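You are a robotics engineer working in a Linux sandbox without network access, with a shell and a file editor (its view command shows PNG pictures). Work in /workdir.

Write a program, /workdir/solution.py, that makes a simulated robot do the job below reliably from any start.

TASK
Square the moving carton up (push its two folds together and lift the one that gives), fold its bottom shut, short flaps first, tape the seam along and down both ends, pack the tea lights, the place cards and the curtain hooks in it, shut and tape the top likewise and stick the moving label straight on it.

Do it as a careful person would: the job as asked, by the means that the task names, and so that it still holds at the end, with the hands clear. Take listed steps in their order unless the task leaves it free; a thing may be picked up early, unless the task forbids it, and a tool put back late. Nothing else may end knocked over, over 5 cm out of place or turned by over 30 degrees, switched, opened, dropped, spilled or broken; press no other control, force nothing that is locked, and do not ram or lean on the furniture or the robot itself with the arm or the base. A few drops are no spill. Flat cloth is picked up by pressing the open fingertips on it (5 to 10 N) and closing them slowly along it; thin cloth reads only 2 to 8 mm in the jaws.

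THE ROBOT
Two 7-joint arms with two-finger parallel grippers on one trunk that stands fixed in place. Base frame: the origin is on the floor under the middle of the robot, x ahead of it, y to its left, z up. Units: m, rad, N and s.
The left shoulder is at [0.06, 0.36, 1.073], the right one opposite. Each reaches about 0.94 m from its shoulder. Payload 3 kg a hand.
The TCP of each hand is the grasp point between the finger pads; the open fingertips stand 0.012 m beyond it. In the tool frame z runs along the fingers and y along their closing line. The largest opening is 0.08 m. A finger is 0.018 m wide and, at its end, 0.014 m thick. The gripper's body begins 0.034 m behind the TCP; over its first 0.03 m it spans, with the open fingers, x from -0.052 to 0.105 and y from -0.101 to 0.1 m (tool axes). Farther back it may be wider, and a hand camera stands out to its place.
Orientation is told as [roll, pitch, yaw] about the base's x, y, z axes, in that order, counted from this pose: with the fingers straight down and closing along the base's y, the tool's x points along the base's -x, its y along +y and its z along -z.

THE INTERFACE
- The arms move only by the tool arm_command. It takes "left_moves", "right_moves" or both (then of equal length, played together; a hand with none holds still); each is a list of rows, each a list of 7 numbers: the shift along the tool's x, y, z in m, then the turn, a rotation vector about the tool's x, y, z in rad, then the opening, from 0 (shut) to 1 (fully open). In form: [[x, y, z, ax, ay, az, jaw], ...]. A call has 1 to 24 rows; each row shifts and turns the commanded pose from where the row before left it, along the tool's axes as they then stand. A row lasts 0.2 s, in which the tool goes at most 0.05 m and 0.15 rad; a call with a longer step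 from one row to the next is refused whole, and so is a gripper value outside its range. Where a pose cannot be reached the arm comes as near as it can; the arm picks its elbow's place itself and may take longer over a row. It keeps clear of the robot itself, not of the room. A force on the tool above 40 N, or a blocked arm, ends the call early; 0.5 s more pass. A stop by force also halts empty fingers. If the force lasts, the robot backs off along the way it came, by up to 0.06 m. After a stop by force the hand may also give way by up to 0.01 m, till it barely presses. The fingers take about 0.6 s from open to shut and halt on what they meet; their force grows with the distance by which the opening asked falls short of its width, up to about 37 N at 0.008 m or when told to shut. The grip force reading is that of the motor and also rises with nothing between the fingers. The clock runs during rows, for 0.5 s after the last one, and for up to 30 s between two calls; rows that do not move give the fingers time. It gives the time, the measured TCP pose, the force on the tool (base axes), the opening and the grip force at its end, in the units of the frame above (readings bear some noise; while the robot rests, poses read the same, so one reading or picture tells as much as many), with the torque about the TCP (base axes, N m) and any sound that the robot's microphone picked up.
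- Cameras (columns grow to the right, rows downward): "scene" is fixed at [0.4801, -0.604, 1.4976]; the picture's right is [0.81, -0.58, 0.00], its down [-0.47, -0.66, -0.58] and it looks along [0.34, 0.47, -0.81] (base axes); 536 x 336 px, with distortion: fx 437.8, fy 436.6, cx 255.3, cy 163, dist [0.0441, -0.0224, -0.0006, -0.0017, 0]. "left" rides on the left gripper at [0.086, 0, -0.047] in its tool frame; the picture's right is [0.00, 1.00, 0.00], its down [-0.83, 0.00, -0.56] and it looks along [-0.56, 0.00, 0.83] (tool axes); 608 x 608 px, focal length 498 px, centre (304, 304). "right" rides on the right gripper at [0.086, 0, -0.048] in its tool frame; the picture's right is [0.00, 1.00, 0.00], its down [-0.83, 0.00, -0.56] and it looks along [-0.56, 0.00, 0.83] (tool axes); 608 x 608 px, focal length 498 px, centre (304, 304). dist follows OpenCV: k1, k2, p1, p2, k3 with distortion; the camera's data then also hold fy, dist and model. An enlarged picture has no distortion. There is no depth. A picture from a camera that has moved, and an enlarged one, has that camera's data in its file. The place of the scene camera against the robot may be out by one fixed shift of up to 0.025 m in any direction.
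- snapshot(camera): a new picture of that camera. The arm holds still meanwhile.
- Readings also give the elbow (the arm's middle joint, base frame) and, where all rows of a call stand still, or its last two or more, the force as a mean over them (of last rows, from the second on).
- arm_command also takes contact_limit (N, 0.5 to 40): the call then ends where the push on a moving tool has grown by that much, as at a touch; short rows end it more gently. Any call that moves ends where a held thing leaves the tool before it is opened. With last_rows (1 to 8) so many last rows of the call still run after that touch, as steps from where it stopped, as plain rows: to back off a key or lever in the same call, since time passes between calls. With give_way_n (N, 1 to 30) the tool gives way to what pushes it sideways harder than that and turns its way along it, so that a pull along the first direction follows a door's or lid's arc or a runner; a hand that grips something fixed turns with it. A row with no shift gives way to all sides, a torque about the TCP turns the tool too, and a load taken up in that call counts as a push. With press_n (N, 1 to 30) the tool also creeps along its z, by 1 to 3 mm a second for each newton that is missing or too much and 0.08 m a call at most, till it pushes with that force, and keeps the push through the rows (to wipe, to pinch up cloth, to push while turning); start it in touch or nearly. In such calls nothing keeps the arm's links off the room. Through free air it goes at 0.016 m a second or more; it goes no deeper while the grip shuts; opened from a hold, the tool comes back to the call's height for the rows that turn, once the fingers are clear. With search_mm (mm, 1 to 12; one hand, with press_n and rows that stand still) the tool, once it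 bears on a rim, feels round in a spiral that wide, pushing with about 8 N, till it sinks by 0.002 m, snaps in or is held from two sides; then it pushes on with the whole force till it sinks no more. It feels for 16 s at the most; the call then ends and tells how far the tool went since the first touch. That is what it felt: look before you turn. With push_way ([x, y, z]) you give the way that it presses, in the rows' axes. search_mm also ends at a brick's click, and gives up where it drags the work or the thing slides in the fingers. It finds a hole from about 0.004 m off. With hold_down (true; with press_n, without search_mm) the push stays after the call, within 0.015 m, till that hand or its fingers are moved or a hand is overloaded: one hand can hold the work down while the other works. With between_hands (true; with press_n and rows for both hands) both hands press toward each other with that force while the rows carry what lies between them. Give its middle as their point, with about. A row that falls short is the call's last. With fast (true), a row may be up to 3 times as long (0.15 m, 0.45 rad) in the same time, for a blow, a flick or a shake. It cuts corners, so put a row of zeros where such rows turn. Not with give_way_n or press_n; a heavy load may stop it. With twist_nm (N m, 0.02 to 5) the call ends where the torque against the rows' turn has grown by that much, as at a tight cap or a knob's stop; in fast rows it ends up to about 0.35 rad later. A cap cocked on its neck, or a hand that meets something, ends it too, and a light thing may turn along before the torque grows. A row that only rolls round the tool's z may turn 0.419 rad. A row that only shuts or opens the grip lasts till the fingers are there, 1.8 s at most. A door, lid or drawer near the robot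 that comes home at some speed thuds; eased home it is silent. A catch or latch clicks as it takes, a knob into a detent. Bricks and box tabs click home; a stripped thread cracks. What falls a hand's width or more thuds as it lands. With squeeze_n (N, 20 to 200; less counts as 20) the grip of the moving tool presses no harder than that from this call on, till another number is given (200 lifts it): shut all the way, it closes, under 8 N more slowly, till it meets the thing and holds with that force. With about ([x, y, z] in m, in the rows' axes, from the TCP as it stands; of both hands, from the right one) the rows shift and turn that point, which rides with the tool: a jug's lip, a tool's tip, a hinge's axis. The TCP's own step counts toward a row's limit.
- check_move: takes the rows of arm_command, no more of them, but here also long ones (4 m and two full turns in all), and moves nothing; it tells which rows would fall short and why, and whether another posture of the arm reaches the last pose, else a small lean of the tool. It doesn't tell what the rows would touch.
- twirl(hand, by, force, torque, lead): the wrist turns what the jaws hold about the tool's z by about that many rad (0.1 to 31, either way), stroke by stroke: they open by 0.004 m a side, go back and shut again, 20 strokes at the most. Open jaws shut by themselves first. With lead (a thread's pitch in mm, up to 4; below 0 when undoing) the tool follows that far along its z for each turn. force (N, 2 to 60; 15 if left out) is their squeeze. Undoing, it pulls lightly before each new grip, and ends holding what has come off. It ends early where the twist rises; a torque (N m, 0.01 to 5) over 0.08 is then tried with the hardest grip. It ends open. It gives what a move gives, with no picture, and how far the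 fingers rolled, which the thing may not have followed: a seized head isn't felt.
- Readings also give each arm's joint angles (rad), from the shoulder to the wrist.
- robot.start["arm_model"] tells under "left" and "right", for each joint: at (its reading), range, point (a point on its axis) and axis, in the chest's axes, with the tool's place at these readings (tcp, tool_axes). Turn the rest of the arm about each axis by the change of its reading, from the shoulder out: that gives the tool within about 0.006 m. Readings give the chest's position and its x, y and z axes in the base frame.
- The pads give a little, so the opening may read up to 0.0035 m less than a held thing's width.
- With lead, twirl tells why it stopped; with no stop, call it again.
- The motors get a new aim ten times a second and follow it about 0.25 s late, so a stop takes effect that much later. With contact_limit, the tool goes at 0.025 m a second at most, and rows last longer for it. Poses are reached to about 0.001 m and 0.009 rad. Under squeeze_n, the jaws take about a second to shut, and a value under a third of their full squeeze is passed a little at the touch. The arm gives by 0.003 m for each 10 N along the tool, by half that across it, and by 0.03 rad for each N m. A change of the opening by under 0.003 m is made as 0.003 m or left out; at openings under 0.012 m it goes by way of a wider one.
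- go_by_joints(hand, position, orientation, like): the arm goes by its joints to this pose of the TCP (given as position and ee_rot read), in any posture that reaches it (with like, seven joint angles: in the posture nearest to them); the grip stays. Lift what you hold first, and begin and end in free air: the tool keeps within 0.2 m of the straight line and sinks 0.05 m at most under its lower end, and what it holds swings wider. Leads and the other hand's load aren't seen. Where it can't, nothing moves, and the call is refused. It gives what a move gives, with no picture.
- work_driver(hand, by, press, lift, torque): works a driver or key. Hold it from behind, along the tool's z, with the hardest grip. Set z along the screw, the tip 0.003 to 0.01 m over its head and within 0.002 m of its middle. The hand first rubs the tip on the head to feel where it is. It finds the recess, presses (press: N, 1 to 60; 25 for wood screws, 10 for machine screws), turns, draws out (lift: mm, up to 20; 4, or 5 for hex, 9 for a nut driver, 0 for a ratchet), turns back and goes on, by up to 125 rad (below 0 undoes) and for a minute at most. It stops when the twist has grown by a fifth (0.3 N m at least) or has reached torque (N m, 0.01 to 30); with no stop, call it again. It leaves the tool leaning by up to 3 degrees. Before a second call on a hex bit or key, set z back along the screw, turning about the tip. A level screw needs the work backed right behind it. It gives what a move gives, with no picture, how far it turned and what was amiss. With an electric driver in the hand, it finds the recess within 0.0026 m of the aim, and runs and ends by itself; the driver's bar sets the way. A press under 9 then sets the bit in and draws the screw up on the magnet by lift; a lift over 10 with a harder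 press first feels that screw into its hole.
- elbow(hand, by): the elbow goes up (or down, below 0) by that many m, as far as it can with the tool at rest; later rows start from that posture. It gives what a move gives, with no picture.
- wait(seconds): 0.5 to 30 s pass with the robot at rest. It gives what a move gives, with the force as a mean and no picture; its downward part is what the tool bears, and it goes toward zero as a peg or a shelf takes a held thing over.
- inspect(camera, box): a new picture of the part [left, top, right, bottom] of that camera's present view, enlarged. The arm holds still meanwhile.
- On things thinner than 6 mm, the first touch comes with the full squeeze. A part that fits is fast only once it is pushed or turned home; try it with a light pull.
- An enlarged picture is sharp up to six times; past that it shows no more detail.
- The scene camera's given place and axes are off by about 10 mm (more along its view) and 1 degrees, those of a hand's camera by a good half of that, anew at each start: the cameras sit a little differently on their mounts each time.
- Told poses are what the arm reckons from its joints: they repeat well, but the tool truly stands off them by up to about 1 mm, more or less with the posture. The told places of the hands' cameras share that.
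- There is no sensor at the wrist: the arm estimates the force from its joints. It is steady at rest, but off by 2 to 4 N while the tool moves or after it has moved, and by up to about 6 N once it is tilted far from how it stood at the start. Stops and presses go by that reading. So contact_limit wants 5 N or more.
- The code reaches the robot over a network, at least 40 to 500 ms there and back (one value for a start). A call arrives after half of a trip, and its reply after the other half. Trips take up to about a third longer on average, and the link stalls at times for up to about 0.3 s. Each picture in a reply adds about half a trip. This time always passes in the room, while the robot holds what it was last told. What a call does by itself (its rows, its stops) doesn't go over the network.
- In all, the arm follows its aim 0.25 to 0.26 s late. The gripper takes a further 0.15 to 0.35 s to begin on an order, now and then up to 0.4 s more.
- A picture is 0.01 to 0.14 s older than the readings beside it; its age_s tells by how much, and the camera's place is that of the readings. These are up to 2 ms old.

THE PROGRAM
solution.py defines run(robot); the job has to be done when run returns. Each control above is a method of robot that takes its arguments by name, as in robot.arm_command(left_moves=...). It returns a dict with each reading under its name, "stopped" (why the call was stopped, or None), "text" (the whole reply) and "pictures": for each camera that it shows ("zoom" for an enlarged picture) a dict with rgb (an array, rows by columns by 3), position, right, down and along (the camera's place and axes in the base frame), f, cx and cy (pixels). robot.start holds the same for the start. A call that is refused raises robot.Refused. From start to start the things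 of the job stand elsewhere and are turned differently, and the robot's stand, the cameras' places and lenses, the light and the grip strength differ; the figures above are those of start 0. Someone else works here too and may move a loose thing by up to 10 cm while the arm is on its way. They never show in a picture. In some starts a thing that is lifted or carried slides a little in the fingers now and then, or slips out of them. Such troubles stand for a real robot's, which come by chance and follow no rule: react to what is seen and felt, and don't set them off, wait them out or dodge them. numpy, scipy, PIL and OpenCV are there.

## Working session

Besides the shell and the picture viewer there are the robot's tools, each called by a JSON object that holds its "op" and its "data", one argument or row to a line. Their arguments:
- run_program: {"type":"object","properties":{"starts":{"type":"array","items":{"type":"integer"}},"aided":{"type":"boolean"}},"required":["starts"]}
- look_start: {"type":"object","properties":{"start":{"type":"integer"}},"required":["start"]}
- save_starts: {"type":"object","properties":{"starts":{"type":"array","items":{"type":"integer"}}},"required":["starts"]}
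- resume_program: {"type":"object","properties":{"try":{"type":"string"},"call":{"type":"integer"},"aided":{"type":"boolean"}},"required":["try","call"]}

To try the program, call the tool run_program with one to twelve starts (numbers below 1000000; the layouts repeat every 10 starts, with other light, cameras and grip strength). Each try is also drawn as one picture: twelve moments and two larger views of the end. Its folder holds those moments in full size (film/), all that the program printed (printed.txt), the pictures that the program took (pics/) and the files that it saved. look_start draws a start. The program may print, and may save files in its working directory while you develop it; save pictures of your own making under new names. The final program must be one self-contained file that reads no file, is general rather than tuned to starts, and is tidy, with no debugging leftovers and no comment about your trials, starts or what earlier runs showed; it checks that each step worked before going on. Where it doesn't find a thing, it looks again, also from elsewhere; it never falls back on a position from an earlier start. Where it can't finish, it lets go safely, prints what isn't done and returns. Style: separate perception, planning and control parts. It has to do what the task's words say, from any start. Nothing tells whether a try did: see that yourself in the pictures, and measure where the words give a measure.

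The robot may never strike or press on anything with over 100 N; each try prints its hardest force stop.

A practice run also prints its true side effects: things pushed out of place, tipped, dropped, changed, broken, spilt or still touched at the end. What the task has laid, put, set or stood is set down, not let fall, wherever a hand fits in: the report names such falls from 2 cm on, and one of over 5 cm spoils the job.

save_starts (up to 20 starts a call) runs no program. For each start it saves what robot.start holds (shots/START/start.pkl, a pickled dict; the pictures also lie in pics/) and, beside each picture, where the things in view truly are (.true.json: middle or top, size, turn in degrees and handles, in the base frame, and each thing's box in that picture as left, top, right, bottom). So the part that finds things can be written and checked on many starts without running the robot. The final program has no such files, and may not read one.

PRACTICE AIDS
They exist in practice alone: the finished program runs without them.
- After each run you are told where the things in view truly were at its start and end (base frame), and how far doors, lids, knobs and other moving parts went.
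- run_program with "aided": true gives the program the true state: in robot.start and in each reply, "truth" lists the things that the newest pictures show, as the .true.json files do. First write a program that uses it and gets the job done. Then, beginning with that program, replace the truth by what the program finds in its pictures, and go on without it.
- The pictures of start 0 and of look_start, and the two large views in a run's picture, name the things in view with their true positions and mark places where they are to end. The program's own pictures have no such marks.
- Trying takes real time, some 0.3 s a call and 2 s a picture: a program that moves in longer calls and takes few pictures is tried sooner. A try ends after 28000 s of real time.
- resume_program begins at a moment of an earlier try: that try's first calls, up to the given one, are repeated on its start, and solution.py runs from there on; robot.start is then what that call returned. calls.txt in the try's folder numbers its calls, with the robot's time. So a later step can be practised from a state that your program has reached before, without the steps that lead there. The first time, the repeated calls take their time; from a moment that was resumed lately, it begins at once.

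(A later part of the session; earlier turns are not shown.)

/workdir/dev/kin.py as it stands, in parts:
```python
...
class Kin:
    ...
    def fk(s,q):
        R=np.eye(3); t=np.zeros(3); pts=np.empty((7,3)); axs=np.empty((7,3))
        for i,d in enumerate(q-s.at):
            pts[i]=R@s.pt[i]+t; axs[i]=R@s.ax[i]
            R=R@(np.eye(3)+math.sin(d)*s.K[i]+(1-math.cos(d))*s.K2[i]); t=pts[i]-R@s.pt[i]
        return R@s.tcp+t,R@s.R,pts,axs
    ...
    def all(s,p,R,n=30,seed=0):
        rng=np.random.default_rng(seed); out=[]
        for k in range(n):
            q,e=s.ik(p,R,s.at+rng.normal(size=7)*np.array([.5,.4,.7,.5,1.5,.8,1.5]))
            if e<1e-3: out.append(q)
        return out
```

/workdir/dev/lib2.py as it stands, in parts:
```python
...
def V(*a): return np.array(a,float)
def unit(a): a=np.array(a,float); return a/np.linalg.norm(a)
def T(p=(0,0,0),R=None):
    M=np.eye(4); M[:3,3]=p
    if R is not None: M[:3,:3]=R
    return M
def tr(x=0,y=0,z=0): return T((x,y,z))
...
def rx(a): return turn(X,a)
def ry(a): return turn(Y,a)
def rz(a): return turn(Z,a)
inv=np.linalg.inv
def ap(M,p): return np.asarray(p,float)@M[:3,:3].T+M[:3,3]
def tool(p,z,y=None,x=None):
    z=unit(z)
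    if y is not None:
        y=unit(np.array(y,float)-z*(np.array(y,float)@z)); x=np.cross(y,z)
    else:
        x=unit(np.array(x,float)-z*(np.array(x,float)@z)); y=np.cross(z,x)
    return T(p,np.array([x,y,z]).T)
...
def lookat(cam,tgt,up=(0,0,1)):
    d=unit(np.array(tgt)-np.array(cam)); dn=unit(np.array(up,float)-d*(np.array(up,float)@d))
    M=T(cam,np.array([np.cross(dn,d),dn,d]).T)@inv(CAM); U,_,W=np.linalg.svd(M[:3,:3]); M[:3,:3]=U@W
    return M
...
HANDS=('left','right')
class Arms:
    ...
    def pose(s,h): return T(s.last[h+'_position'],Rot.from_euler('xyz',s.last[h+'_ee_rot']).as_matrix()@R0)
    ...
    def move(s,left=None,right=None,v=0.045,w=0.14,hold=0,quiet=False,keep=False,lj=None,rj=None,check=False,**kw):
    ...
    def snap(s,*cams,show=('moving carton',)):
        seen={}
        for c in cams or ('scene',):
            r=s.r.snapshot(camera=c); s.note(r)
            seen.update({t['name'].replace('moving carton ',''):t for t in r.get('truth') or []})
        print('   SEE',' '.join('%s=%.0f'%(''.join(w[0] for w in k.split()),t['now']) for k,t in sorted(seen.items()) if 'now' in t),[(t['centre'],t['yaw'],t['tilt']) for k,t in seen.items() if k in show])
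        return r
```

{"op": "resume_program", "data": {
  "try": "runs/016_start0",
  "call": 22,
  "aided": true
}}

```text
start 0: the program ran to its end; ended at 57 s after 11 calls; force stops 0; side effects: tape gun is still touched; picture: runs/017_start0/film.png
truly, at the start (base frame, m): moving carton middle [0.738, -0.127, 0.742], turned -94.0 degrees; tea lights middle [0.657, 0.07, 0.77], turned -7.0 degrees; moving carton inside top [0.693, -0.124, 0.823], turned -94.0 degrees; place cards middle [0.636, 0.19, 0.764], turned -93.0 degrees; curtain hooks middle [0.721, 0.186, 0.766], turned -84.0 degrees; moving label middle [0.851, 0.138, 0.824], turned -89.0 degrees; moving carton back bottom flap middle [0.637, -0.281, 0.751], turned to 0.0 degrees (shut 90.0, open 0.0); moving carton front bottom flap middle [0.647, -0.121, 0.742], turned to 0.0 degrees (shut 90.0, open 0.0); moving carton left bottom flap middle [0.652, -0.091, 0.748], turned to 0.0 degrees (shut 90.0, open 0.0); moving carton right bottom flap middle [0.639, -0.311, 0.745], turned to -0.0 degrees (shut 90.0, open 0.0); moving carton back wall middle [0.728, -0.286, 0.751], turned to 178.0 degrees (shut 90.0, open 0.0); moving carton left wall middle [0.74, -0.097, 0.748], turned to 2.0 degrees (shut 90.0, open 0.0); moving carton right wall middle [0.726, -0.317, 0.745], turned to 2.0 degrees (shut 90.0, open 0.0); black felt board middle [0.771, 0.147, 0.744], turned -89.0 degrees; label feeder middle [0.877, 0.138, 0.786], turned -89.0 degrees; moving carton back top flap middle [0.819, -0.292, 0.751], turned to 0.0 degrees (shut 90.0, open 0.0)
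truly, at the end (base frame, m): tea lights middle [0.657, 0.07, 0.77], turned -7.0 degrees; moving carton inside top [0.693, -0.124, 0.823], turned -94.0 degrees; place cards middle [0.636, 0.19, 0.764], turned -93.0 degrees; curtain hooks middle [0.721, 0.186, 0.766], turned -84.0 degrees; moving label middle [0.851, 0.138, 0.824], turned -89.0 degrees; red tape gun middle [0.627, -0.28, 0.927], turned 0.0 degrees; moving carton left wall middle [0.74, -0.097, 0.748], turned to 2.0 degrees (shut 90.0, open 0.0); moving carton left top flap middle [0.827, -0.102, 0.748], turned to 0.0 degrees (shut 90.0, open 0.0); moving carton front top flap middle [0.829, -0.132, 0.742], turned to 0.0 degrees (shut 90.0, open 0.0); moving carton left bottom flap middle [0.652, -0.091, 0.748], turned to 0.0 degrees (shut 90.0, open 0.0); moving carton front bottom flap middle [0.647, -0.121, 0.742], turned to -0.0 degrees (shut 90.0, open 0.0); moving carton back bottom flap middle [0.637, -0.281, 0.751], turned to 0.0 degrees (shut 90.0, open 0.0); moving carton back wall middle [0.728, -0.286, 0.751], turned to 178.0 degrees (shut 90.0, open 0.0); moving carton back top flap middle [0.819, -0.292, 0.751], turned to 0.3 degrees (shut 90.0, open 0.0); label feeder middle [0.877, 0.138, 0.786], turned -89.0 degrees; black felt board middle [0.771, 0.147, 0.744], turned -89.0 degrees
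truly, parts that move: moving carton back bottom flap turns from 90 (shut) to 0 (open) degrees: 0 at the start, 0 to 0 on the way, 0 at the end; moving carton front bottom flap turns from 90 (shut) to 0 (open) degrees: 0 at the start, 0 to 0 on the way, -0 at the end; moving carton left bottom flap turns from 90 (shut) to 0 (open) degrees: 0 at the start, 0 to 0 on the way, 0 at the end; moving carton right bottom flap turns from 90 (shut) to 0 (open) degrees: -0 at the start, -0 to -0 on the way, -0 at the end; moving carton back wall turns from 90 (shut) to 0 (open) degrees: 178 at the start, 178 to 178 on the way, 178 at the end; moving carton left wall turns from 90 (shut) to 0 (open) degrees: 2 at the start, 2 to 2 on the way, 2 at the end; moving carton right wall turns from 90 (shut) to 0 (open) degrees: 2 at the start, 2 to 2 on the way, 2 at the end; moving carton back top flap turns from 90 (shut) to 0 (open) degrees: 0 at the start, 0 to 0.4 on the way, 0.3 at the end
40 l [ 0.771 -0.129  0.876] e [-13  68   2] 14.0° F [1.3, -0.7, -0.6] T [0.27, 0.37, -0.19] g 0.08 q [ 0.4  1.4  0.5  0.4  0.1  1.  -1.2]
42 r [ 0.681 -0.288  0.91 ] e [0 0 0] 0.5° F [1.1, -0.1, -1.6] T [-0.06, -0.02, 0.04] g 0.0218
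44 r [ 0.681 -0.288  0.907] e [-1  0  1] 1.3° F [-0.5, -0.2, 3.2] T [0.01, -0.55, 0.0] g 0.0218
46 r [ 0.682 -0.288  0.905] e [0 0 3] 2.1° F [0.1, -0.6, 6.8] T [0.01, -0.92, 0.06] g 0.0218 q [-0.4  0.8  0.3  1.7  1.2  1.6 -0.2]
   SEE bbf=0 btf=0 bw=178 fbf=0 ftf=0 lbf=0 ltf=0 lw=2 [([0.728, -0.28, 0.891], 0.0, 90)]
48 r [ 0.662 -0.289  0.904] e [ 1 -1  2] 2.4° F [3.2, -0.5, 5.5] T [0.14, -0.95, 0.15] g 0.022 q [-0.5  0.8  0.3  1.8  1.2  1.6 -0.3]
51 r [ 0.622 -0.288  0.904] e [0 0 2] 2.3° F [2.7, -0.6, 5.0] T [0.23, -1.06, 0.22] g 0.022 q [-0.5  0.7  0.3  1.9  1.2  1.6 -0.3]
54 r [ 0.582 -0.288  0.904] e [0 0 2] 2.2° F [2.4, -0.7, 4.7] T [0.11, -1.07, 0.06] g 0.022 q [-0.5  0.6  0.2  2.   1.2  1.6 -0.4]
   SEE bbf=0 btf=0 bw=178 fbf=-0 ftf=0 lbf=0 ltf=0 lw=2 [([0.628, -0.28, 0.89], 0.0, 90)]
57 r [ 0.581 -0.289  0.943] e [-1 -1  0] 0.5° F [1.8, -0.7, -5.1] T [0.25, 0.15, 0.13] g 0.0218
   SEE bbf=0 btf=0 bw=178 fbf=-0 ftf=0 lbf=0 ltf=0 lw=2 [([0.627, -0.28, 0.927], 0.0, 90)]
[{'name': 'red tape gun', 'centre': [0.627, -0.28, 0.927], 'size': [0.307, 0.125, 0.058], 'yaw': 0.0, 'tilt': 90, 'foot_top_z': [0.78, 1.074], 'handles': [[0.544, -0.281, 0.975]]}]
```

```bash
cd /workdir; python3 dev/show.py 450 3 last -3 -2 -1
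```

```text
/workdir/runs/017_start0 (1350, 450)
```

View /workdir/v/a.png

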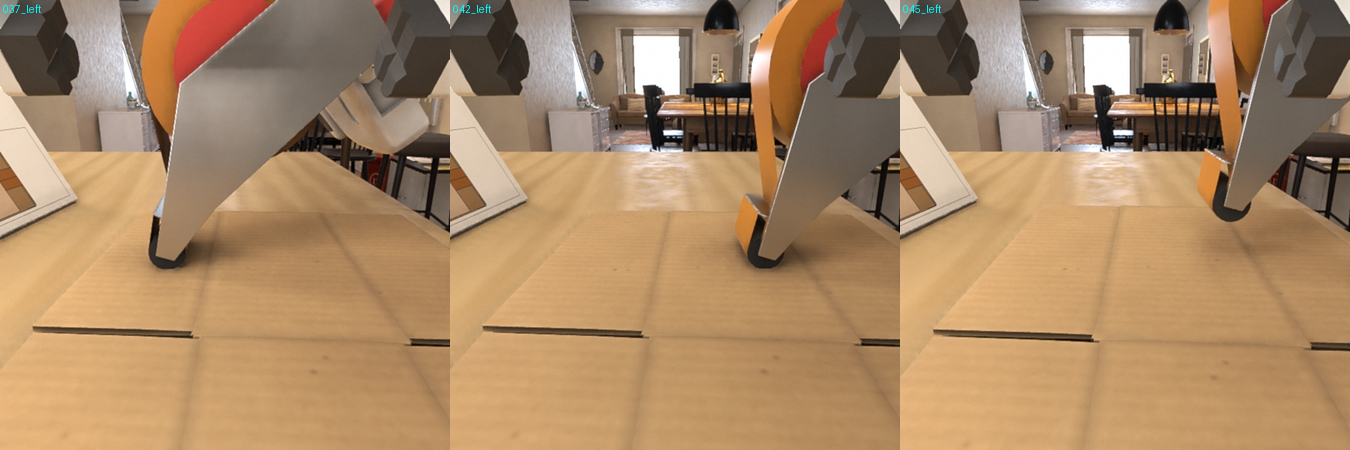

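```bash
cd /workdir; cat > dev/e3.py <<'EOF'
def gunpose(roller,psi,s):
    s=unit(s); w=np.cross(Z,s); hd=s*np.cos((psi-9.5)*D)+Z*np.sin((psi-9.5)*D)
    v=-hd; return T(roller,np.array([np.cross(v,w),v,w]).T)
def run(robot):
    A=Arms(robot)
    grip=tool((-0.04,-0.19,0.008),-Z,x=-Y); S=('red tape gun',)
    g=lambda x,z,psi: gunpose((x,-0.28,z),psi,-X)@grip
    A.move(right=[g(0.76,0.78,50),g(0.73,0.78,90),g(0.73,0.775,132)],keep=True)
    for z in (0.760,0.754,0.75):
        A.move(right=g(0.73,z,132),hold=5,v=0.002,keep=True)
    A.snap('left',show=S)
    A.move(right=[g(0.73,0.752,a) for a in (120,110,100,90)],hold=3,v=0.01,keep=True)
    A.snap('left',show=S)
    A.move(right=g(0.69,0.754,90),hold=3,v=0.005,keep=True)
    A.move(right=g(0.69,0.78,90),hold=3,v=0.005,keep=True)
    A.snap('left',show=S)
    print([t for k,t in A.truth.items() if 'tape' in k])
EOF
cat dev/lib2.py dev/e3.py > solution.py
```

```text
(no output)
```

{"op": "resume_program", "data": {
  "try": "runs/016_start0",
  "call": 22,
  "aided": true
}}

```text
start 0: the program ran to its end; ended at 61 s after 10 calls; force stops 0; side effects: tape gun is still touched; picture: runs/018_start0/film.png
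truly, at the start (base frame, m): moving carton middle [0.738, -0.127, 0.742], turned -94.0 degrees; tea lights middle [0.657, 0.07, 0.77], turned -7.0 degrees; moving carton inside top [0.693, -0.124, 0.823], turned -94.0 degrees; place cards middle [0.636, 0.19, 0.764], turned -93.0 degrees; curtain hooks middle [0.721, 0.186, 0.766], turned -84.0 degrees; moving label middle [0.851, 0.138, 0.824], turned -89.0 degrees; moving carton back bottom flap middle [0.637, -0.281, 0.751], turned to 0.0 degrees (shut 90.0, open 0.0); moving carton front bottom flap middle [0.647, -0.121, 0.742], turned to 0.0 degrees (shut 90.0, open 0.0); moving carton left bottom flap middle [0.652, -0.091, 0.748], turned to 0.0 degrees (shut 90.0, open 0.0); moving carton right bottom flap middle [0.639, -0.311, 0.745], turned to -0.0 degrees (shut 90.0, open 0.0); moving carton back wall middle [0.728, -0.286, 0.751], turned to 178.0 degrees (shut 90.0, open 0.0); moving carton left wall middle [0.74, -0.097, 0.748], turned to 2.0 degrees (shut 90.0, open 0.0); moving carton right wall middle [0.726, -0.317, 0.745], turned to 2.0 degrees (shut 90.0, open 0.0); black felt board middle [0.771, 0.147, 0.744], turned -89.0 degrees; label feeder middle [0.877, 0.138, 0.786], turned -89.0 degrees; moving carton back top flap middle [0.819, -0.292, 0.751], turned to 0.0 degrees (shut 90.0, open 0.0)
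truly, at the end (base frame, m): tea lights middle [0.657, 0.07, 0.77], turned -7.0 degrees; moving carton inside top [0.693, -0.124, 0.823], turned -94.0 degrees; place cards middle [0.636, 0.19, 0.764], turned -93.0 degrees; curtain hooks middle [0.721, 0.186, 0.766], turned -84.0 degrees; moving label middle [0.851, 0.138, 0.824], turned -89.0 degrees; red tape gun middle [0.689, -0.278, 0.928], turned 6.0 degrees; moving carton left wall middle [0.74, -0.097, 0.748], turned to 2.0 degrees (shut 90.0, open 0.0); moving carton left top flap middle [0.827, -0.102, 0.748], turned to 0.0 degrees (shut 90.0, open 0.0); moving carton front top flap middle [0.829, -0.132, 0.742], turned to -0.0 degrees (shut 90.0, open 0.0); moving carton left bottom flap middle [0.652, -0.091, 0.748], turned to 0.0 degrees (shut 90.0, open 0.0); moving carton front bottom flap middle [0.647, -0.121, 0.742], turned to 0.0 degrees (shut 90.0, open 0.0); moving carton back bottom flap middle [0.637, -0.281, 0.751], turned to 0.0 degrees (shut 90.0, open 0.0); moving carton back wall middle [0.728, -0.286, 0.751], turned to 178.0 degrees (shut 90.0, open 0.0); moving carton back top flap middle [0.819, -0.292, 0.751], turned to 0.0 degrees (shut 90.0, open 0.0); label feeder middle [0.877, 0.138, 0.786], turned -89.0 degrees; black felt board middle [0.771, 0.147, 0.744], turned -89.0 degrees
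truly, parts that move: moving carton back bottom flap turns from 90 (shut) to 0 (open) degrees: 0 at the start, 0 to 0 on the way, 0 at the end; moving carton front bottom flap turns from 90 (shut) to 0 (open) degrees: 0 at the start, 0 to 0 on the way, 0 at the end; moving carton left bottom flap turns from 90 (shut) to 0 (open) degrees: 0 at the start, 0 to 0 on the way, 0 at the end; moving carton right bottom flap turns from 90 (shut) to 0 (open) degrees: -0 at the start, -0 to -0 on the way, -0 at the end; moving carton back wall turns from 90 (shut) to 0 (open) degrees: 178 at the start, 178 to 178 on the way, 178 at the end; moving carton left wall turns from 90 (shut) to 0 (open) degrees: 2 at the start, 2 to 2 on the way, 2 at the end; moving carton right wall turns from 90 (shut) to 0 (open) degrees: 2 at the start, 2 to 2 on the way, 2 at the end; moving carton back top flap turns from 90 (shut) to 0 (open) degrees: 0 at the start, 0 to 0 on the way, 0 at the end
42 r [ 0.838 -0.287  0.927] e [-27   1  13] 9.4° F [0.0, -1.0, -3.5] T [-0.09, -0.07, -0.05] g 0.0218 q [-0.3  1.5  0.2  0.5  1.3  1.7  1.6]
46 r [ 0.838 -0.288  0.916] e [-28   0  17] 7.3° F [2.1, -1.4, 7.6] T [-0.05, 0.99, 0.25] g 0.0222 q [-0.3  1.5  0.3  0.4  1.2  1.7  1.7]
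48 r [ 0.837 -0.288  0.91 ] e [-29   0  17] 7.0° F [1.1, -0.8, 5.0] T [0.17, 1.05, 0.17] g 0.023 q [-0.3  1.5  0.4  0.5  1.1  1.6  1.6]
51 r [ 0.837 -0.289  0.906] e [-29  -1  17] 6.7° F [1.8, -0.4, 5.6] T [0.47, 1.07, 0.14] g 0.0234 q [-0.3  1.5  0.4  0.4  1.1  1.7  1.6]
   SEE bbf=0 btf=0 bw=178 fbf=-0 ftf=-0 lbf=0 ltf=0 lw=2 [([0.83, -0.281, 0.859], 178.0, 91)]
55 r [ 0.703 -0.287  0.951] e [-35   1   5] 8.0° F [0.2, -2.6, 26.7] T [0.28, 0.56, 0.17] g 0.0244 q [-0.5  0.8  0.4  1.6  1.2  1.5  0.5]
   SEE bbf=0 btf=0 bw=178 fbf=0 ftf=-0 lbf=0 ltf=0 lw=2 [([0.727, -0.278, 0.911], 7.0, 91)]
59 r [ 0.664 -0.288  0.943] e [-34   0  -5] 10.9° F [3.6, -2.2, 16.8] T [0.22, -1.01, 0.07] g 0.023 q [-0.6  0.7  0.4  1.8  1.2  1.5  0.3]
61 r [ 0.659 -0.287  0.962] e [-39   1 -12] 8.6° F [0.3, -0.1, -5.8] T [0.25, 0.14, -0.06] g 0.0218 q [-0.6  0.7  0.4  1.8  1.2  1.5  0.4]
   SEE bbf=0 btf=0 bw=178 fbf=0 ftf=-0 lbf=0 ltf=0 lw=2 [([0.689, -0.278, 0.928], 6.0, 92)]
[{'name': 'red tape gun', 'centre': [0.689, -0.278, 0.928], 'size': [0.307, 0.125, 0.058], 'yaw': 6.0, 'tilt': 92, 'foot_top_z': [0.762, 1.094], 'handles': [[0.643, -0.281, 1.012]]}]
```

```bash
cd /workdir; python3 dev/show.py 400 3 last -3 -2 -1
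```

```text
/workdir/runs/018_start0 (1200, 400)
```

View /workdir/v/a.png

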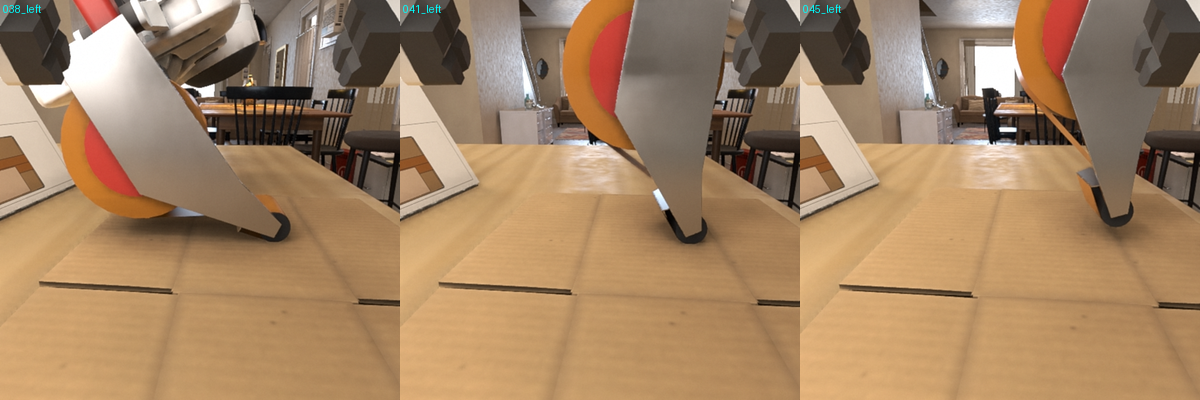

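```bash
cd /workdir; cat > dev/t2.py <<'EOF'
import pickle
exec(open('dev/lib2.py').read()); exec(open('dev/kin.py').read())
np.set_printoptions(precision=2)
s=pickle.load(open('shots/0/start.pkl','rb')); K={h:Kin(s['arm_model'][h],V(0,0,1.073)) for h in HANDS}
def show(h,M,name='',n=20):
    S=K[h].all(M[:3,3],M[:3,:3],n=n); S=[q for q in S if K[h].fk(q)[2][3][2]>1.0]
    S.sort(key=lambda q:-K[h].fk(q)[2][3][2])
    print(name,h,len(S),*[('q',q) for q in S[:1]+S[-1:]])
if __name__=='__main__':
    print(K['left'].lo,K['left'].hi); print(K['right'].lo,K['right'].hi)
    for nm,x in (('up',Z),('+x',X),('-x',-X),('down',-Z)):
        show('left',tool((0.70,-0.1,0.93),-Y,x=x),'cam '+nm)
        show('right',tool((0.69,-0.31,0.93),Y,x=x),'cam '+nm)
EOF
python3 dev/t2.py
```

```text
[-2.86 -1.73 -2.86  0.1  -2.86 -0.58 -3.65] [2.86 1.73 2.86 3.04 2.86 3.12 2.08]
[-2.86 -1.73 -2.86  0.1  -2.86 -0.58 -3.65] [2.86 1.73 2.86 3.04 2.86 3.12 2.08]
cam up left 15 ('q', array([0.39, 0.91, 0.03, 1.43, 1.85, 1.27, 0.75])) ('q', array([-0.42,  1.68,  1.42,  1.52,  0.21,  0.47,  1.23]))
cam up right 16 ('q', array([-0.25,  0.79, -0.02,  1.64,  1.37,  1.75,  0.69])) ('q', array([-1.04,  1.16,  1.02,  1.71,  0.64,  1.21,  0.96]))
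cam +x left 3 ('q', array([ 1.15,  1.33, -1.09,  1.51,  2.74,  1.78, -3.6 ])) ('q', array([-0.42,  1.68,  1.42,  1.52,  0.21,  0.47, -3.49]))
cam +x right 1 ('q', array([-1.15,  1.36,  1.19,  1.73,  0.37,  1.11, -3.6 ])) ('q', array([-1.15,  1.36,  1.19,  1.73,  0.37,  1.11, -3.6 ]))
cam -x left 12 ('q', array([ 0.51,  0.91, -0.13,  1.44,  1.95,  1.34, -0.8 ])) ('q', array([-0.42,  1.68,  1.42,  1.52,  0.21,  0.47, -0.34]))
cam -x right 11 ('q', array([-0.36,  0.8 ,  0.11,  1.65,  1.31,  1.69, -0.87])) ('q', array([ 1.9 , -1.63, -1.79,  1.74,  0.02,  1.06, -0.23]))
cam down left 7 ('q', array([ 0.3 ,  0.92,  0.16,  1.43,  1.77,  1.21, -2.4 ])) ('q', array([-0.42,  1.67,  1.42,  1.52,  0.21,  0.47, -1.92]))
cam down right 7 ('q', array([-0.37,  0.8 ,  0.12,  1.65,  1.3 ,  1.68, -2.44])) ('q', array([ 2.01, -1.32, -1.98,  1.72,  0.42,  1.13, -2.06]))
```

```bash
cd /workdir; cat > dev/e3.py <<'EOF'
def diag(th): return np.hypot(0.22+0.16*np.cos(th*D),0.16*np.sin(th*D))
def run(robot):
    A=Arms(robot); Q=rz(-4)
    a=ap(A.pose('left'),(-0.009,0,0.012)); c=ap(A.pose('right'),(0.009,0,0.012)); m=(a+c)/2
    def hands(m,L,el,ll,lr,roll=0,spin=0,e=1):
        F=T(m)@Q@ry(roll); u=V(0,-np.cos(el*D),np.sin(el*D))
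        return (F@T(-u*L/2)@rx(-ll)@tool((0,0,0),-Z,x=Y)@rz(spin)@tr(0.009*e,0,-0.012), F@T(u*L/2)@rx(lr)@tool((0,0,0),-Z,x=Y)@tr(-0.009*e,0,-0.012))
    def go(*specs,**kw):
        H=[hands(*s) for s in specs]
        A.move(left=[h[0] for h in H],right=[h[1] for h in H],keep=True,**kw)
    off=-0.006
    go((m,diag(38)+off,15,9,12),(m+Z*0.03,diag(42)+off,14,9,20),(m+Z*0.1,diag(46)+off,10,20,30),(m+Z*0.15,diag(52)+off,5,40,45),(m+Z*0.17,diag(60)+off,0,60,60),v=0.015,w=0.08,quiet=True)
    m=m+Z*0.17
    go((m,diag(90)+off,0,75,75),v=0.01,hold=3); A.snap('scene')
    go((m,diag(90)+off,0,75,75,40),(m+V(-0.04,0,-0.02),diag(90)+off,0,75,75,70),v=0.02,w=0.1); A.snap('scene')
    m=V(m[0]-0.04,m[1],0.876)
    go((m+Z*0.03,diag(90)+off,0,75,75,90,20),v=0.02,w=0.1); A.snap('scene')
    go((m,diag(90)+off,0,75,75,90,20),v=0.01); A.snap('scene')
    go((m,diag(90)+0.12,0,75,75,90,20),v=0.01,hold=5); A.snap('scene')
EOF
cat dev/lib2.py dev/e3.py > solution.py
```

```text
(no output)
```

{"op": "resume_program", "data": {
  "try": "runs/010_start10",
  "call": 21,
  "aided": true
}}

```text
start 10: the program ran to its end; ended at 46 s after 11 calls; force stops 0; side effects: moving label is still touched; picture: runs/019_start10/film.png
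truly, at the start (base frame, m): moving carton middle [0.738, -0.127, 0.742], turned -94.0 degrees; tea lights middle [0.657, 0.07, 0.77], turned -7.0 degrees; moving carton inside top [0.693, -0.124, 0.823], turned -94.0 degrees; place cards middle [0.636, 0.19, 0.764], turned -93.0 degrees; curtain hooks middle [0.721, 0.186, 0.766], turned -84.0 degrees; moving label middle [0.851, 0.138, 0.824], turned -89.0 degrees; moving carton back bottom flap middle [0.637, -0.281, 0.751], turned to 0.0 degrees (shut 90.0, open 0.0); moving carton back wall middle [0.728, -0.286, 0.751], turned to 178.0 degrees (shut 90.0, open 0.0); moving carton front bottom flap middle [0.647, -0.121, 0.742], turned to 0.0 degrees (shut 90.0, open 0.0); black felt board middle [0.771, 0.147, 0.744], turned -89.0 degrees; moving carton back top flap middle [0.819, -0.292, 0.751], turned to 0.0 degrees (shut 90.0, open 0.0); moving carton left bottom flap middle [0.652, -0.091, 0.748], turned to 0.0 degrees (shut 90.0, open 0.0); moving carton left wall middle [0.74, -0.097, 0.748], turned to 2.0 degrees (shut 90.0, open 0.0); red tape gun middle [0.749, -0.506, 0.769], turned -11.0 degrees; moving carton front top flap middle [0.829, -0.132, 0.742], turned to 0.0 degrees (shut 90.0, open 0.0); moving carton left top flap middle [0.827, -0.102, 0.748], turned to 0.0 degrees (shut 90.0, open 0.0)
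truly, at the end (base frame, m): moving carton middle [0.654, -0.141, 0.871], turned -122.0 degrees; tea lights middle [0.657, 0.07, 0.77], turned -7.0 degrees; moving carton inside top [0.723, -0.183, 0.916], turned -122.0 degrees; place cards middle [0.636, 0.19, 0.764], turned -93.0 degrees; curtain hooks middle [0.721, 0.186, 0.766], turned -84.0 degrees; moving label middle [0.851, 0.138, 0.824], turned -89.0 degrees; moving carton right wall middle [0.641, -0.302, 0.871], turned to 66.1 degrees (shut 90.0, open 0.0); moving carton left wall middle [0.76, -0.113, 0.871], turned to 66.1 degrees (shut 90.0, open 0.0); moving carton right bottom flap middle [0.641, -0.302, 0.959], turned to -0.0 degrees (shut 90.0, open 0.0); moving carton left bottom flap middle [0.76, -0.113, 0.959], turned to -0.0 degrees (shut 90.0, open 0.0); moving carton back wall middle [0.748, -0.274, 0.871], turned to 113.9 degrees (shut 90.0, open 0.0); moving carton right top flap middle [0.642, -0.302, 0.784], turned to 0.6 degrees (shut 90.0, open 0.0); moving carton left top flap middle [0.76, -0.113, 0.784], turned to 0.0 degrees (shut 90.0, open 0.0); moving carton front bottom flap middle [0.654, -0.141, 0.963], turned to 0.0 degrees (shut 90.0, open 0.0); moving carton back bottom flap middle [0.748, -0.274, 0.963], turned to 0.0 degrees (shut 90.0, open 0.0); moving carton front top flap middle [0.654, -0.141, 0.78], turned to 0.7 degrees (shut 90.0, open 0.0)
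truly, parts that move: moving carton back bottom flap turns from 90 (shut) to 0 (open) degrees: 0 at the start, 0 to 0 on the way, 0 at the end; moving carton back wall turns from 90 (shut) to 0 (open) degrees: 178 at the start, 82.5 to 178 on the way, 113.9 at the end; moving carton front bottom flap turns from 90 (shut) to 0 (open) degrees: 0 at the start, 0 to 0.1 on the way, 0 at the end; moving carton back top flap turns from 90 (shut) to 0 (open) degrees: 0 at the start, -0.2 to 0 on the way, -0.2 at the end; moving carton left bottom flap turns from 90 (shut) to 0 (open) degrees: 0 at the start, 0 to 0 on the way, -0 at the end; moving carton left wall turns from 90 (shut) to 0 (open) degrees: 2 at the start, 2 to 97.5 on the way, 66.1 at the end; moving carton front top flap turns from 90 (shut) to 0 (open) degrees: 0 at the start, 0 to 0.9 on the way, 0.7 at the end; moving carton left top flap turns from 90 (shut) to 0 (open) degrees: 0 at the start, 0 to 0 on the way, 0 at the end
36 l [ 0.74  -0.062  0.954] e [-1 -2  1] 0.1° F [0.4, 2.2, 1.1] T [0.3, 0.15, -0.21] g 0.0482
36 r [ 0.721 -0.351  0.953] e [ 0  2 -1] 0.3° F [0.8, -1.0, -2.4] T [0.38, -0.06, 0.3] g 0.048
   SEE bbf=0 btf=0 bw=84 fbf=0 ftf=0 lbf=0 ltf=0 lw=96 rbf=-0 [([0.733, -0.162, 0.888], -94.0, 38)]
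40 l [ 0.696 -0.062  0.938] e [ 0 -2  0] 0.3° F [0.9, 1.7, 0.0] T [0.23, 0.18, -0.38] g 0.0482
40 r [ 0.676 -0.351  0.936] e [ 0  2 -1] 0.3° F [2.1, -0.4, -1.1] T [0.34, -0.15, 0.44] g 0.0482
   SEE bbf=0 btf=0 bw=84 fbf=0 lbf=-0 ltf=0 lw=96 rbf=-0 rtf=1 rw=96 [([0.638, -0.159, 0.887], -131.0, 76)]
41 l [ 0.696 -0.062  0.912] e [ 0 -2  9] 1.5° F [1.2, 0.1, 1.7] T [0.37, -0.05, -0.39] g 0.0482
41 r [ 0.676 -0.35   0.92 ] e [ 1  3 14] 9.2° F [1.3, -3.1, -1.1] T [0.3, -0.26, 0.37] g 0.0482 q [ 0.1  1.  -0.6  1.4  1.5  2.2  2.1]
   SEE bbf=0 btf=0 bw=82 fbf=0 ftf=1 lbf=-0 ltf=0 lw=98 rbf=-0 rw=98 [([0.633, -0.159, 0.875], -134.0, 82)]
43 l [ 0.696 -0.061  0.882] e [-1 -1  9] 1.6° F [0.8, 0.8, 3.1] T [0.57, 0.06, -0.29] g 0.0482
43 r [ 0.681 -0.35   0.89 ] e [ 5  3 14] 9.3° F [2.6, -0.1, 3.4] T [0.03, -0.22, 0.51] g 0.0478 q [ 0.   1.1 -0.5  1.4  1.5  2.2  2.1]
   SEE bbf=0 btf=-0 bw=83 fbf=0 ftf=1 lbf=-0 ltf=0 lw=97 rbf=-0 rw=97 [([0.634, -0.159, 0.872], -133.0, 90)]
46 l [0.7   0.001 0.884] e [-1 -2 11] 1.5° F [0.4, -3.5, 0.6] T [0.11, 0.23, -0.35] g 0.0482
46 r [ 0.677 -0.413  0.89 ] e [ 6  3 14] 9.2° F [2.6, 1.2, 2.4] T [0.1, -0.2, 0.54] g 0.048 q [-0.1  1.1 -0.6  1.2  1.5  2.2  2.1]
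   SEE bbf=0 bw=114 fbf=0 ftf=1 lbf=-0 ltf=0 lw=66 rbf=-0 rw=66 [([0.654, -0.141, 0.871], -122.0, 90)]
```

```bash
cd /workdir; python3 dev/show.py 400 3 last -5 -4 -3 -2 -1 f11
```

```text
/workdir/runs/019_start10 (1200, 500)
```

View /workdir/v/a.png

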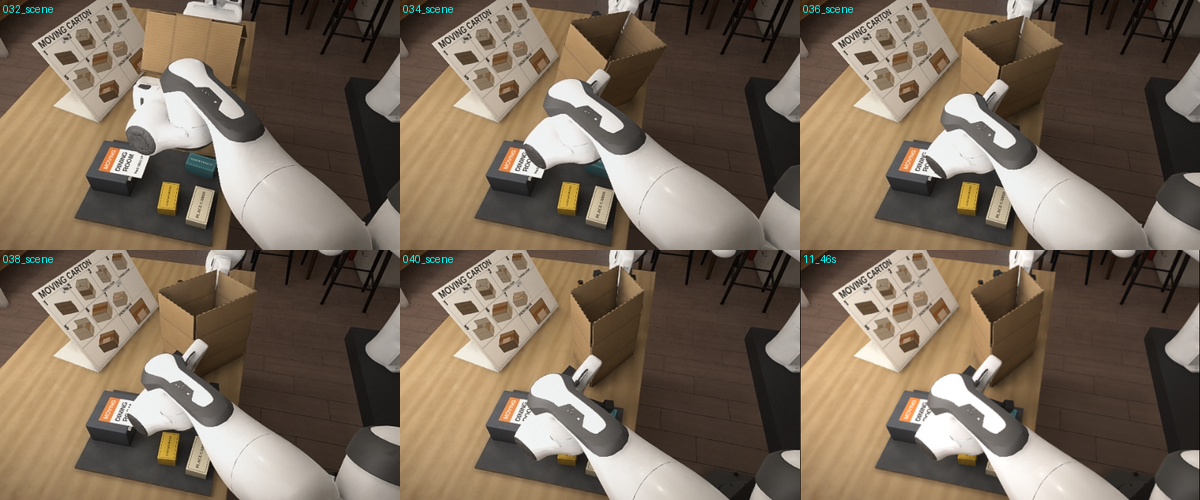

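```bash
cd /workdir; tail -1 runs/019_start10/calls.txt; cat > dev/e3.py <<'EOF'
def run(robot):
    A=Arms(robot)
    A.move(left=tr(0,0.02,0.22)@A.pose('left'),right=tr(0,-0.03,0.2)@A.pose('right'),quiet=True)
    A.move(left=tool((0.66,0.05,1.12),-Z,x=-X),right=tool((0.6,-0.42,1.12),-Z,x=-X),quiet=True)
    A.snap('scene')
    t=A.truth['moving carton']; e=rz(t['yaw']+180)[:3,0]; n=np.cross(e,Z); fw=V(*t['centre'])
    for k in ('right bottom flap','front bottom flap','front top flap','left top flap'): print({a:b for a,b in A.truth[k].items() if a in('pivot','axis','handles')})
    P=tool(fw+e*0.08+Z*0.118,-Z,x=e*-1)
    A.move(left=[tr(0,0,0.06)@P,P],lj=0.5); A.move(lj=0,hold=2)
    f=A.truth['right bottom flap']; h=V(*f['centre']); h[2]=0.92
    def tip(a,r=0.055):
        p=h+e*(r*np.sin(a*D)-0.002*np.cos(a*D))+Z*(r*np.cos(a*D)+0.002*np.sin(a*D))
        return tool(p,-Z+e*0.6+n*-0.2,x=-n)@tr(0,0,-0.012)
    A.move(right=[T(-e*0.04+Z*0.06)@tip(0),T(-e*0.04)@tip(0)],rj=0,quiet=True)
    def fold(a0,a1,wait=0):
        A.move(right=[tip(a) for a in np.linspace(a0,a1,6)],v=0.015,hold=3); 
        if wait: robot.wait(seconds=wait)
        A.snap('scene')
    fold(-20,40); fold(40,85); fold(85,-20); fold(-20,85,30); fold(85,-20)
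    robot.wait(seconds=30); A.snap('scene')
EOF
cat dev/lib2.py dev/e3.py > solution.py
```

```text
32 46.2 s snapshot
```

{"op": "resume_program", "data": {
  "try": "runs/019_start10",
  "call": 32,
  "aided": true
}}

```text
start 10: the program ran to its end; ended at 136 s after 19 calls; force stops 0; side effects: moving carton front bottom is still touched; picture: runs/020_start10/film.png
truly, at the start (base frame, m): moving carton middle [0.738, -0.127, 0.742], turned -94.0 degrees; tea lights middle [0.657, 0.07, 0.77], turned -7.0 degrees; moving carton inside top [0.693, -0.124, 0.823], turned -94.0 degrees; place cards middle [0.636, 0.19, 0.764], turned -93.0 degrees; curtain hooks middle [0.721, 0.186, 0.766], turned -84.0 degrees; moving label middle [0.851, 0.138, 0.824], turned -89.0 degrees; moving carton back bottom flap middle [0.637, -0.281, 0.751], turned to 0.0 degrees (shut 90.0, open 0.0); moving carton back wall middle [0.728, -0.286, 0.751], turned to 178.0 degrees (shut 90.0, open 0.0); moving carton front bottom flap middle [0.647, -0.121, 0.742], turned to 0.0 degrees (shut 90.0, open 0.0); black felt board middle [0.771, 0.147, 0.744], turned -89.0 degrees; moving carton back top flap middle [0.819, -0.292, 0.751], turned to 0.0 degrees (shut 90.0, open 0.0); moving carton left bottom flap middle [0.652, -0.091, 0.748], turned to 0.0 degrees (shut 90.0, open 0.0); moving carton left wall middle [0.74, -0.097, 0.748], turned to 2.0 degrees (shut 90.0, open 0.0); red tape gun middle [0.749, -0.506, 0.769], turned -11.0 degrees; moving carton front top flap middle [0.829, -0.132, 0.742], turned to 0.0 degrees (shut 90.0, open 0.0); moving carton left top flap middle [0.827, -0.102, 0.748], turned to 0.0 degrees (shut 90.0, open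 0.0)
truly, at the end (base frame, m): moving carton middle [0.654, -0.14, 0.871], turned -122.0 degrees; tea lights middle [0.657, 0.07, 0.77], turned -7.0 degrees; place cards middle [0.636, 0.19, 0.764], turned -93.0 degrees; curtain hooks middle [0.721, 0.186, 0.766], turned -84.0 degrees; moving label middle [0.851, 0.138, 0.824], turned -89.0 degrees; moving carton right bottom flap middle [0.676, -0.264, 0.949], turned to 41.6 degrees (shut 90.0, open 0.0); moving carton front bottom flap middle [0.654, -0.14, 0.963], turned to 0.2 degrees (shut 90.0, open 0.0); moving carton left bottom flap middle [0.778, -0.096, 0.959], turned to -0.0 degrees (shut 90.0, open 0.0); moving carton right wall middle [0.659, -0.285, 0.871], turned to 83.9 degrees (shut 90.0, open 0.0); moving carton left wall middle [0.778, -0.096, 0.871], turned to 83.9 degrees (shut 90.0, open 0.0); moving carton back bottom flap middle [0.784, -0.242, 0.963], turned to -2.4 degrees (shut 90.0, open 0.0); moving carton right top flap middle [0.659, -0.285, 0.784], turned to 0.5 degrees (shut 90.0, open 0.0); moving carton back wall middle [0.783, -0.241, 0.871], turned to 96.1 degrees (shut 90.0, open 0.0); moving carton left top flap middle [0.778, -0.096, 0.784], turned to 0.0 degrees (shut 90.0, open 0.0); moving carton front top flap middle [0.654, -0.141, 0.78], turned to 1.0 degrees (shut 90.0, open 0.0); moving carton back top flap middle [0.783, -0.241, 0.78], turned to -0.4 degrees (shut 90.0, open 0.0)
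truly, parts that move: moving carton back bottom flap turns from 90 (shut) to 0 (open) degrees: 0 at the start, -9.5 to 0 on the way, -2.4 at the end; moving carton back wall turns from 90 (shut) to 0 (open) degrees: 178 at the start, 82.5 to 178 on the way, 96.1 at the end; moving carton front bottom flap turns from 90 (shut) to 0 (open) degrees: 0 at the start, -0.3 to 0.5 on the way, 0.2 at the end; moving carton back top flap turns from 90 (shut) to 0 (open) degrees: 0 at the start, -0.4 to 0.6 on the way, -0.4 at the end; moving carton left bottom flap turns from 90 (shut) to 0 (open) degrees: 0 at the start, 0 to 0 on the way, -0 at the end; moving carton left wall turns from 90 (shut) to 0 (open) degrees: 2 at the start, 2 to 97.5 on the way, 83.9 at the end; moving carton front top flap turns from 90 (shut) to 0 (open) degrees: 0 at the start, 0 to 1 on the way, 1 at the end; moving carton left top flap turns from 90 (shut) to 0 (open) degrees: 0 at the start, 0 to 0 on the way, 0 at the end
47 l [0.701 0.006 0.928] e [   1  -16 -176] 0.2° F [1.8, -0.4, 1.4] T [0.32, 0.09, -0.48] g 0.0482
47 r [ 0.677 -0.414  0.898] e [   0   29 -192] 0.2° F [2.4, -0.7, -1.3] T [0.52, -0.13, 0.49] g 0.048
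   SEE bbf=0 btf=-0 bw=114 fbf=0 ftf=1 lbf=-0 ltf=0 lw=66 rbf=-0 rw=66 [([0.654, -0.141, 0.871], -122.0, 90)]
{'handles': [[0.627, -0.281, 0.991]], 'axis': [-0.56, 0.83, 0.0], 'pivot': [0.641, -0.302, 0.918]}
{'handles': [[0.673, -0.11, 0.995]], 'axis': [0.53, 0.85, 0.0], 'pivot': [0.654, -0.141, 0.922]}
{'handles': [[0.655, -0.141, 0.748]], 'axis': [-0.53, -0.85, 0.0], 'pivot': [0.654, -0.141, 0.821]}
{'handles': [[0.76, -0.113, 0.752]], 'axis': [-0.56, 0.83, 0.0], 'pivot': [0.76, -0.113, 0.825]}
55 l [ 0.696 -0.073  0.989] e [0 0 0] 0.3° F [-1.2, -0.7, -0.3] T [0.1, -0.17, 0.04] g 0.0402
56 l [ 0.696 -0.073  0.989] e [ 0 -1  0] 0.1° F [-1.7, -0.7, -0.4] T [0.11, -0.28, 0.08] g 0.0032
61 r [ 0.658 -0.28   0.976] e [ 1 -1  2] 0.5° F [-0.2, -2.6, 6.4] T [0.14, 0.01, 0.15] g 0.0
   SEE bbf=0 btf=0 bw=94 fbf=0 ftf=0 lbf=-0 ltf=0 lw=86 [([0.653, -0.139, 0.871], -122.0, 90)]
64 r [ 0.669 -0.261  0.943] e [1 1 6] 0.6° F [3.9, 2.5, 18.6] T [-0.07, -0.1, 0.29] g 0.0
   SEE bbf=-3 btf=0 bw=93 fbf=0 ftf=1 lbf=-0 ltf=0 lw=87 [([0.653, -0.139, 0.872], -122.0, 90)]
67 r [ 0.627 -0.327  0.974] e [-1 -1 -7] 0.6° F [2.2, 0.8, -1.5] T [0.13, 0.18, 0.27] g 0.0
   SEE bbf=-2 btf=0 bw=96 fbf=0 ftf=0 lbf=-0 ltf=0 lw=84 [([0.654, -0.14, 0.871], -122.0, 90)]
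71 r [ 0.67  -0.264  0.946] e [ 1 -2  9] 0.6° F [-1.4, -2.7, 23.4] T [0.11, 0.02, 0.28] g 0.0
   SEE bbf=-10 btf=0 bw=96 fbf=-0 ftf=0 lbf=-0 ltf=0 lw=84 [([0.654, -0.141, 0.871], -122.0, 90)]
105 r [ 0.628 -0.325  0.972] e [ 0  1 -9] 0.7° F [0.5, 2.3, -0.8] T [0.0, -0.05, 0.19] g 0.0
   SEE bbf=-2 btf=-0 bw=96 fbf=0 ftf=1 lbf=-0 ltf=0 lw=84 [([0.654, -0.14, 0.871], -122.0, 90)]
   SEE bbf=-2 btf=-0 bw=96 fbf=0 ftf=1 lbf=-0 ltf=0 lw=84 [([0.654, -0.14, 0.871], -122.0, 90)]
```

```bash
cd /workdir; python3 dev/show.py 400 3 last -6:150,0,480,210 -5:150,0,480,210 -4:150,0,480,210 -3:150,0,480,210 -2:150,0,480,210 -1:150,0,480,210
```

```text
/workdir/runs/020_start10 (1200, 508)
```

View /workdir/v/a.png

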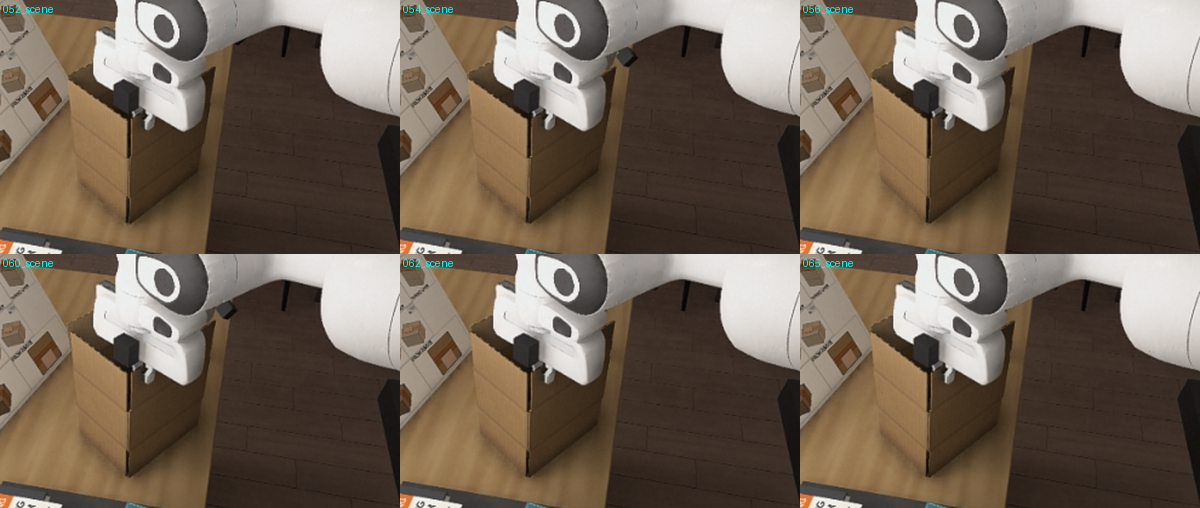

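```bash
cd /workdir; sed -n '32,37p' runs/020_start10/calls.txt | tr '\n' ';'; cat > dev/cf.py <<'EOF'
def cframe(A):
    """frame on the hinge plane of the upper face of the bottom-up carton, x along the long walls"""
    t=A.truth['moving carton']; e=rz(t['yaw']+180)[:3,0]; n=np.cross(e,Z)
    th=A.truth['left wall']['now']*D
    c=V(*t['centre'])+0.08*(-e*np.cos(th)+n*np.sin(th)); c[2]=0.92
    return T(c,np.array([e,-n,Z]).T),th
def fing(C,x,y,h,lean,cam,yaw=0):
    """fingertip middle at (x,y,h), jaws along the seam, wrist leaning to +y by lean, camera to side cam"""
    return C@tr(x,y,h)@rz(yaw)@rx(-lean)@tool((0,0,0),-Z,x=Y*cam)@tr(0,0,-0.012)
EOF
cat > dev/e3.py <<'EOF'
def run(robot):
    A=Arms(robot); A.snap('scene')
    C,th=cframe(A)
    G=C@tool((-0.08*np.cos(th),-0.08*np.sin(th),0.069),-Z,x=-X)
    A.move(right=[tr(0,0,0.08)@G,G],rj=0.5,left=lookat((0.52,0.0,1.22),(0.69,-0.19,0.92)),quiet=True); A.move(rj=0,hold=2,quiet=True)
    C2=tr(0.685,-0.19,0.92)@rz(-8)
    g=inv(C)@G; y0=np.arctan2(C[1,0],C[0,0])/D
    A.move(right=[T(C[:3,3]+(C2[:3,3]-C[:3,3])*u)@rz(y0+(-8-y0)*u)@g for u in np.linspace(0,1,8)],v=0.015,w=0.08,hold=2)
    A.move(rj=0.5,hold=2,quiet=True); A.move(right=tr(0,0,0.1)@A.cmd['right'],quiet=True)
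    A.snap('left')
    path=[(-0.012,0.10),(-0.012,0.066),(0.02,0.06),(0.038,0.043),(0.045,0.02),(0.042,0.0),(0.036,-0.012)]
    for sg in (1,-1):
        C,th=cframe(A)
        P=[fing(C,sg*(0.11-s-0.04),0.012,h,-25,1) for s,h in path]
        A.move(right=[tr(0,0,0.02)@P[0],P[0]],rj=1,quiet=True)
        A.move(right=P[1:4],v=0.015,hold=2); A.snap('left','right')
        A.move(right=P[4:],v=0.015,hold=2); A.snap('left','right')
        A.move(right=fing(C,0,0.012,0.11,-25,1),quiet=True); A.snap('left','right')
EOF
cat dev/lib2.py dev/cf.py dev/e3.py > solution.py
```

```text
32 46.2 s snapshot;33 47.2 s arm_command;34 52.0 s arm_command;35 52.1 s snapshot;36 54.7 s arm_command;37 56.3 s arm_command;
```

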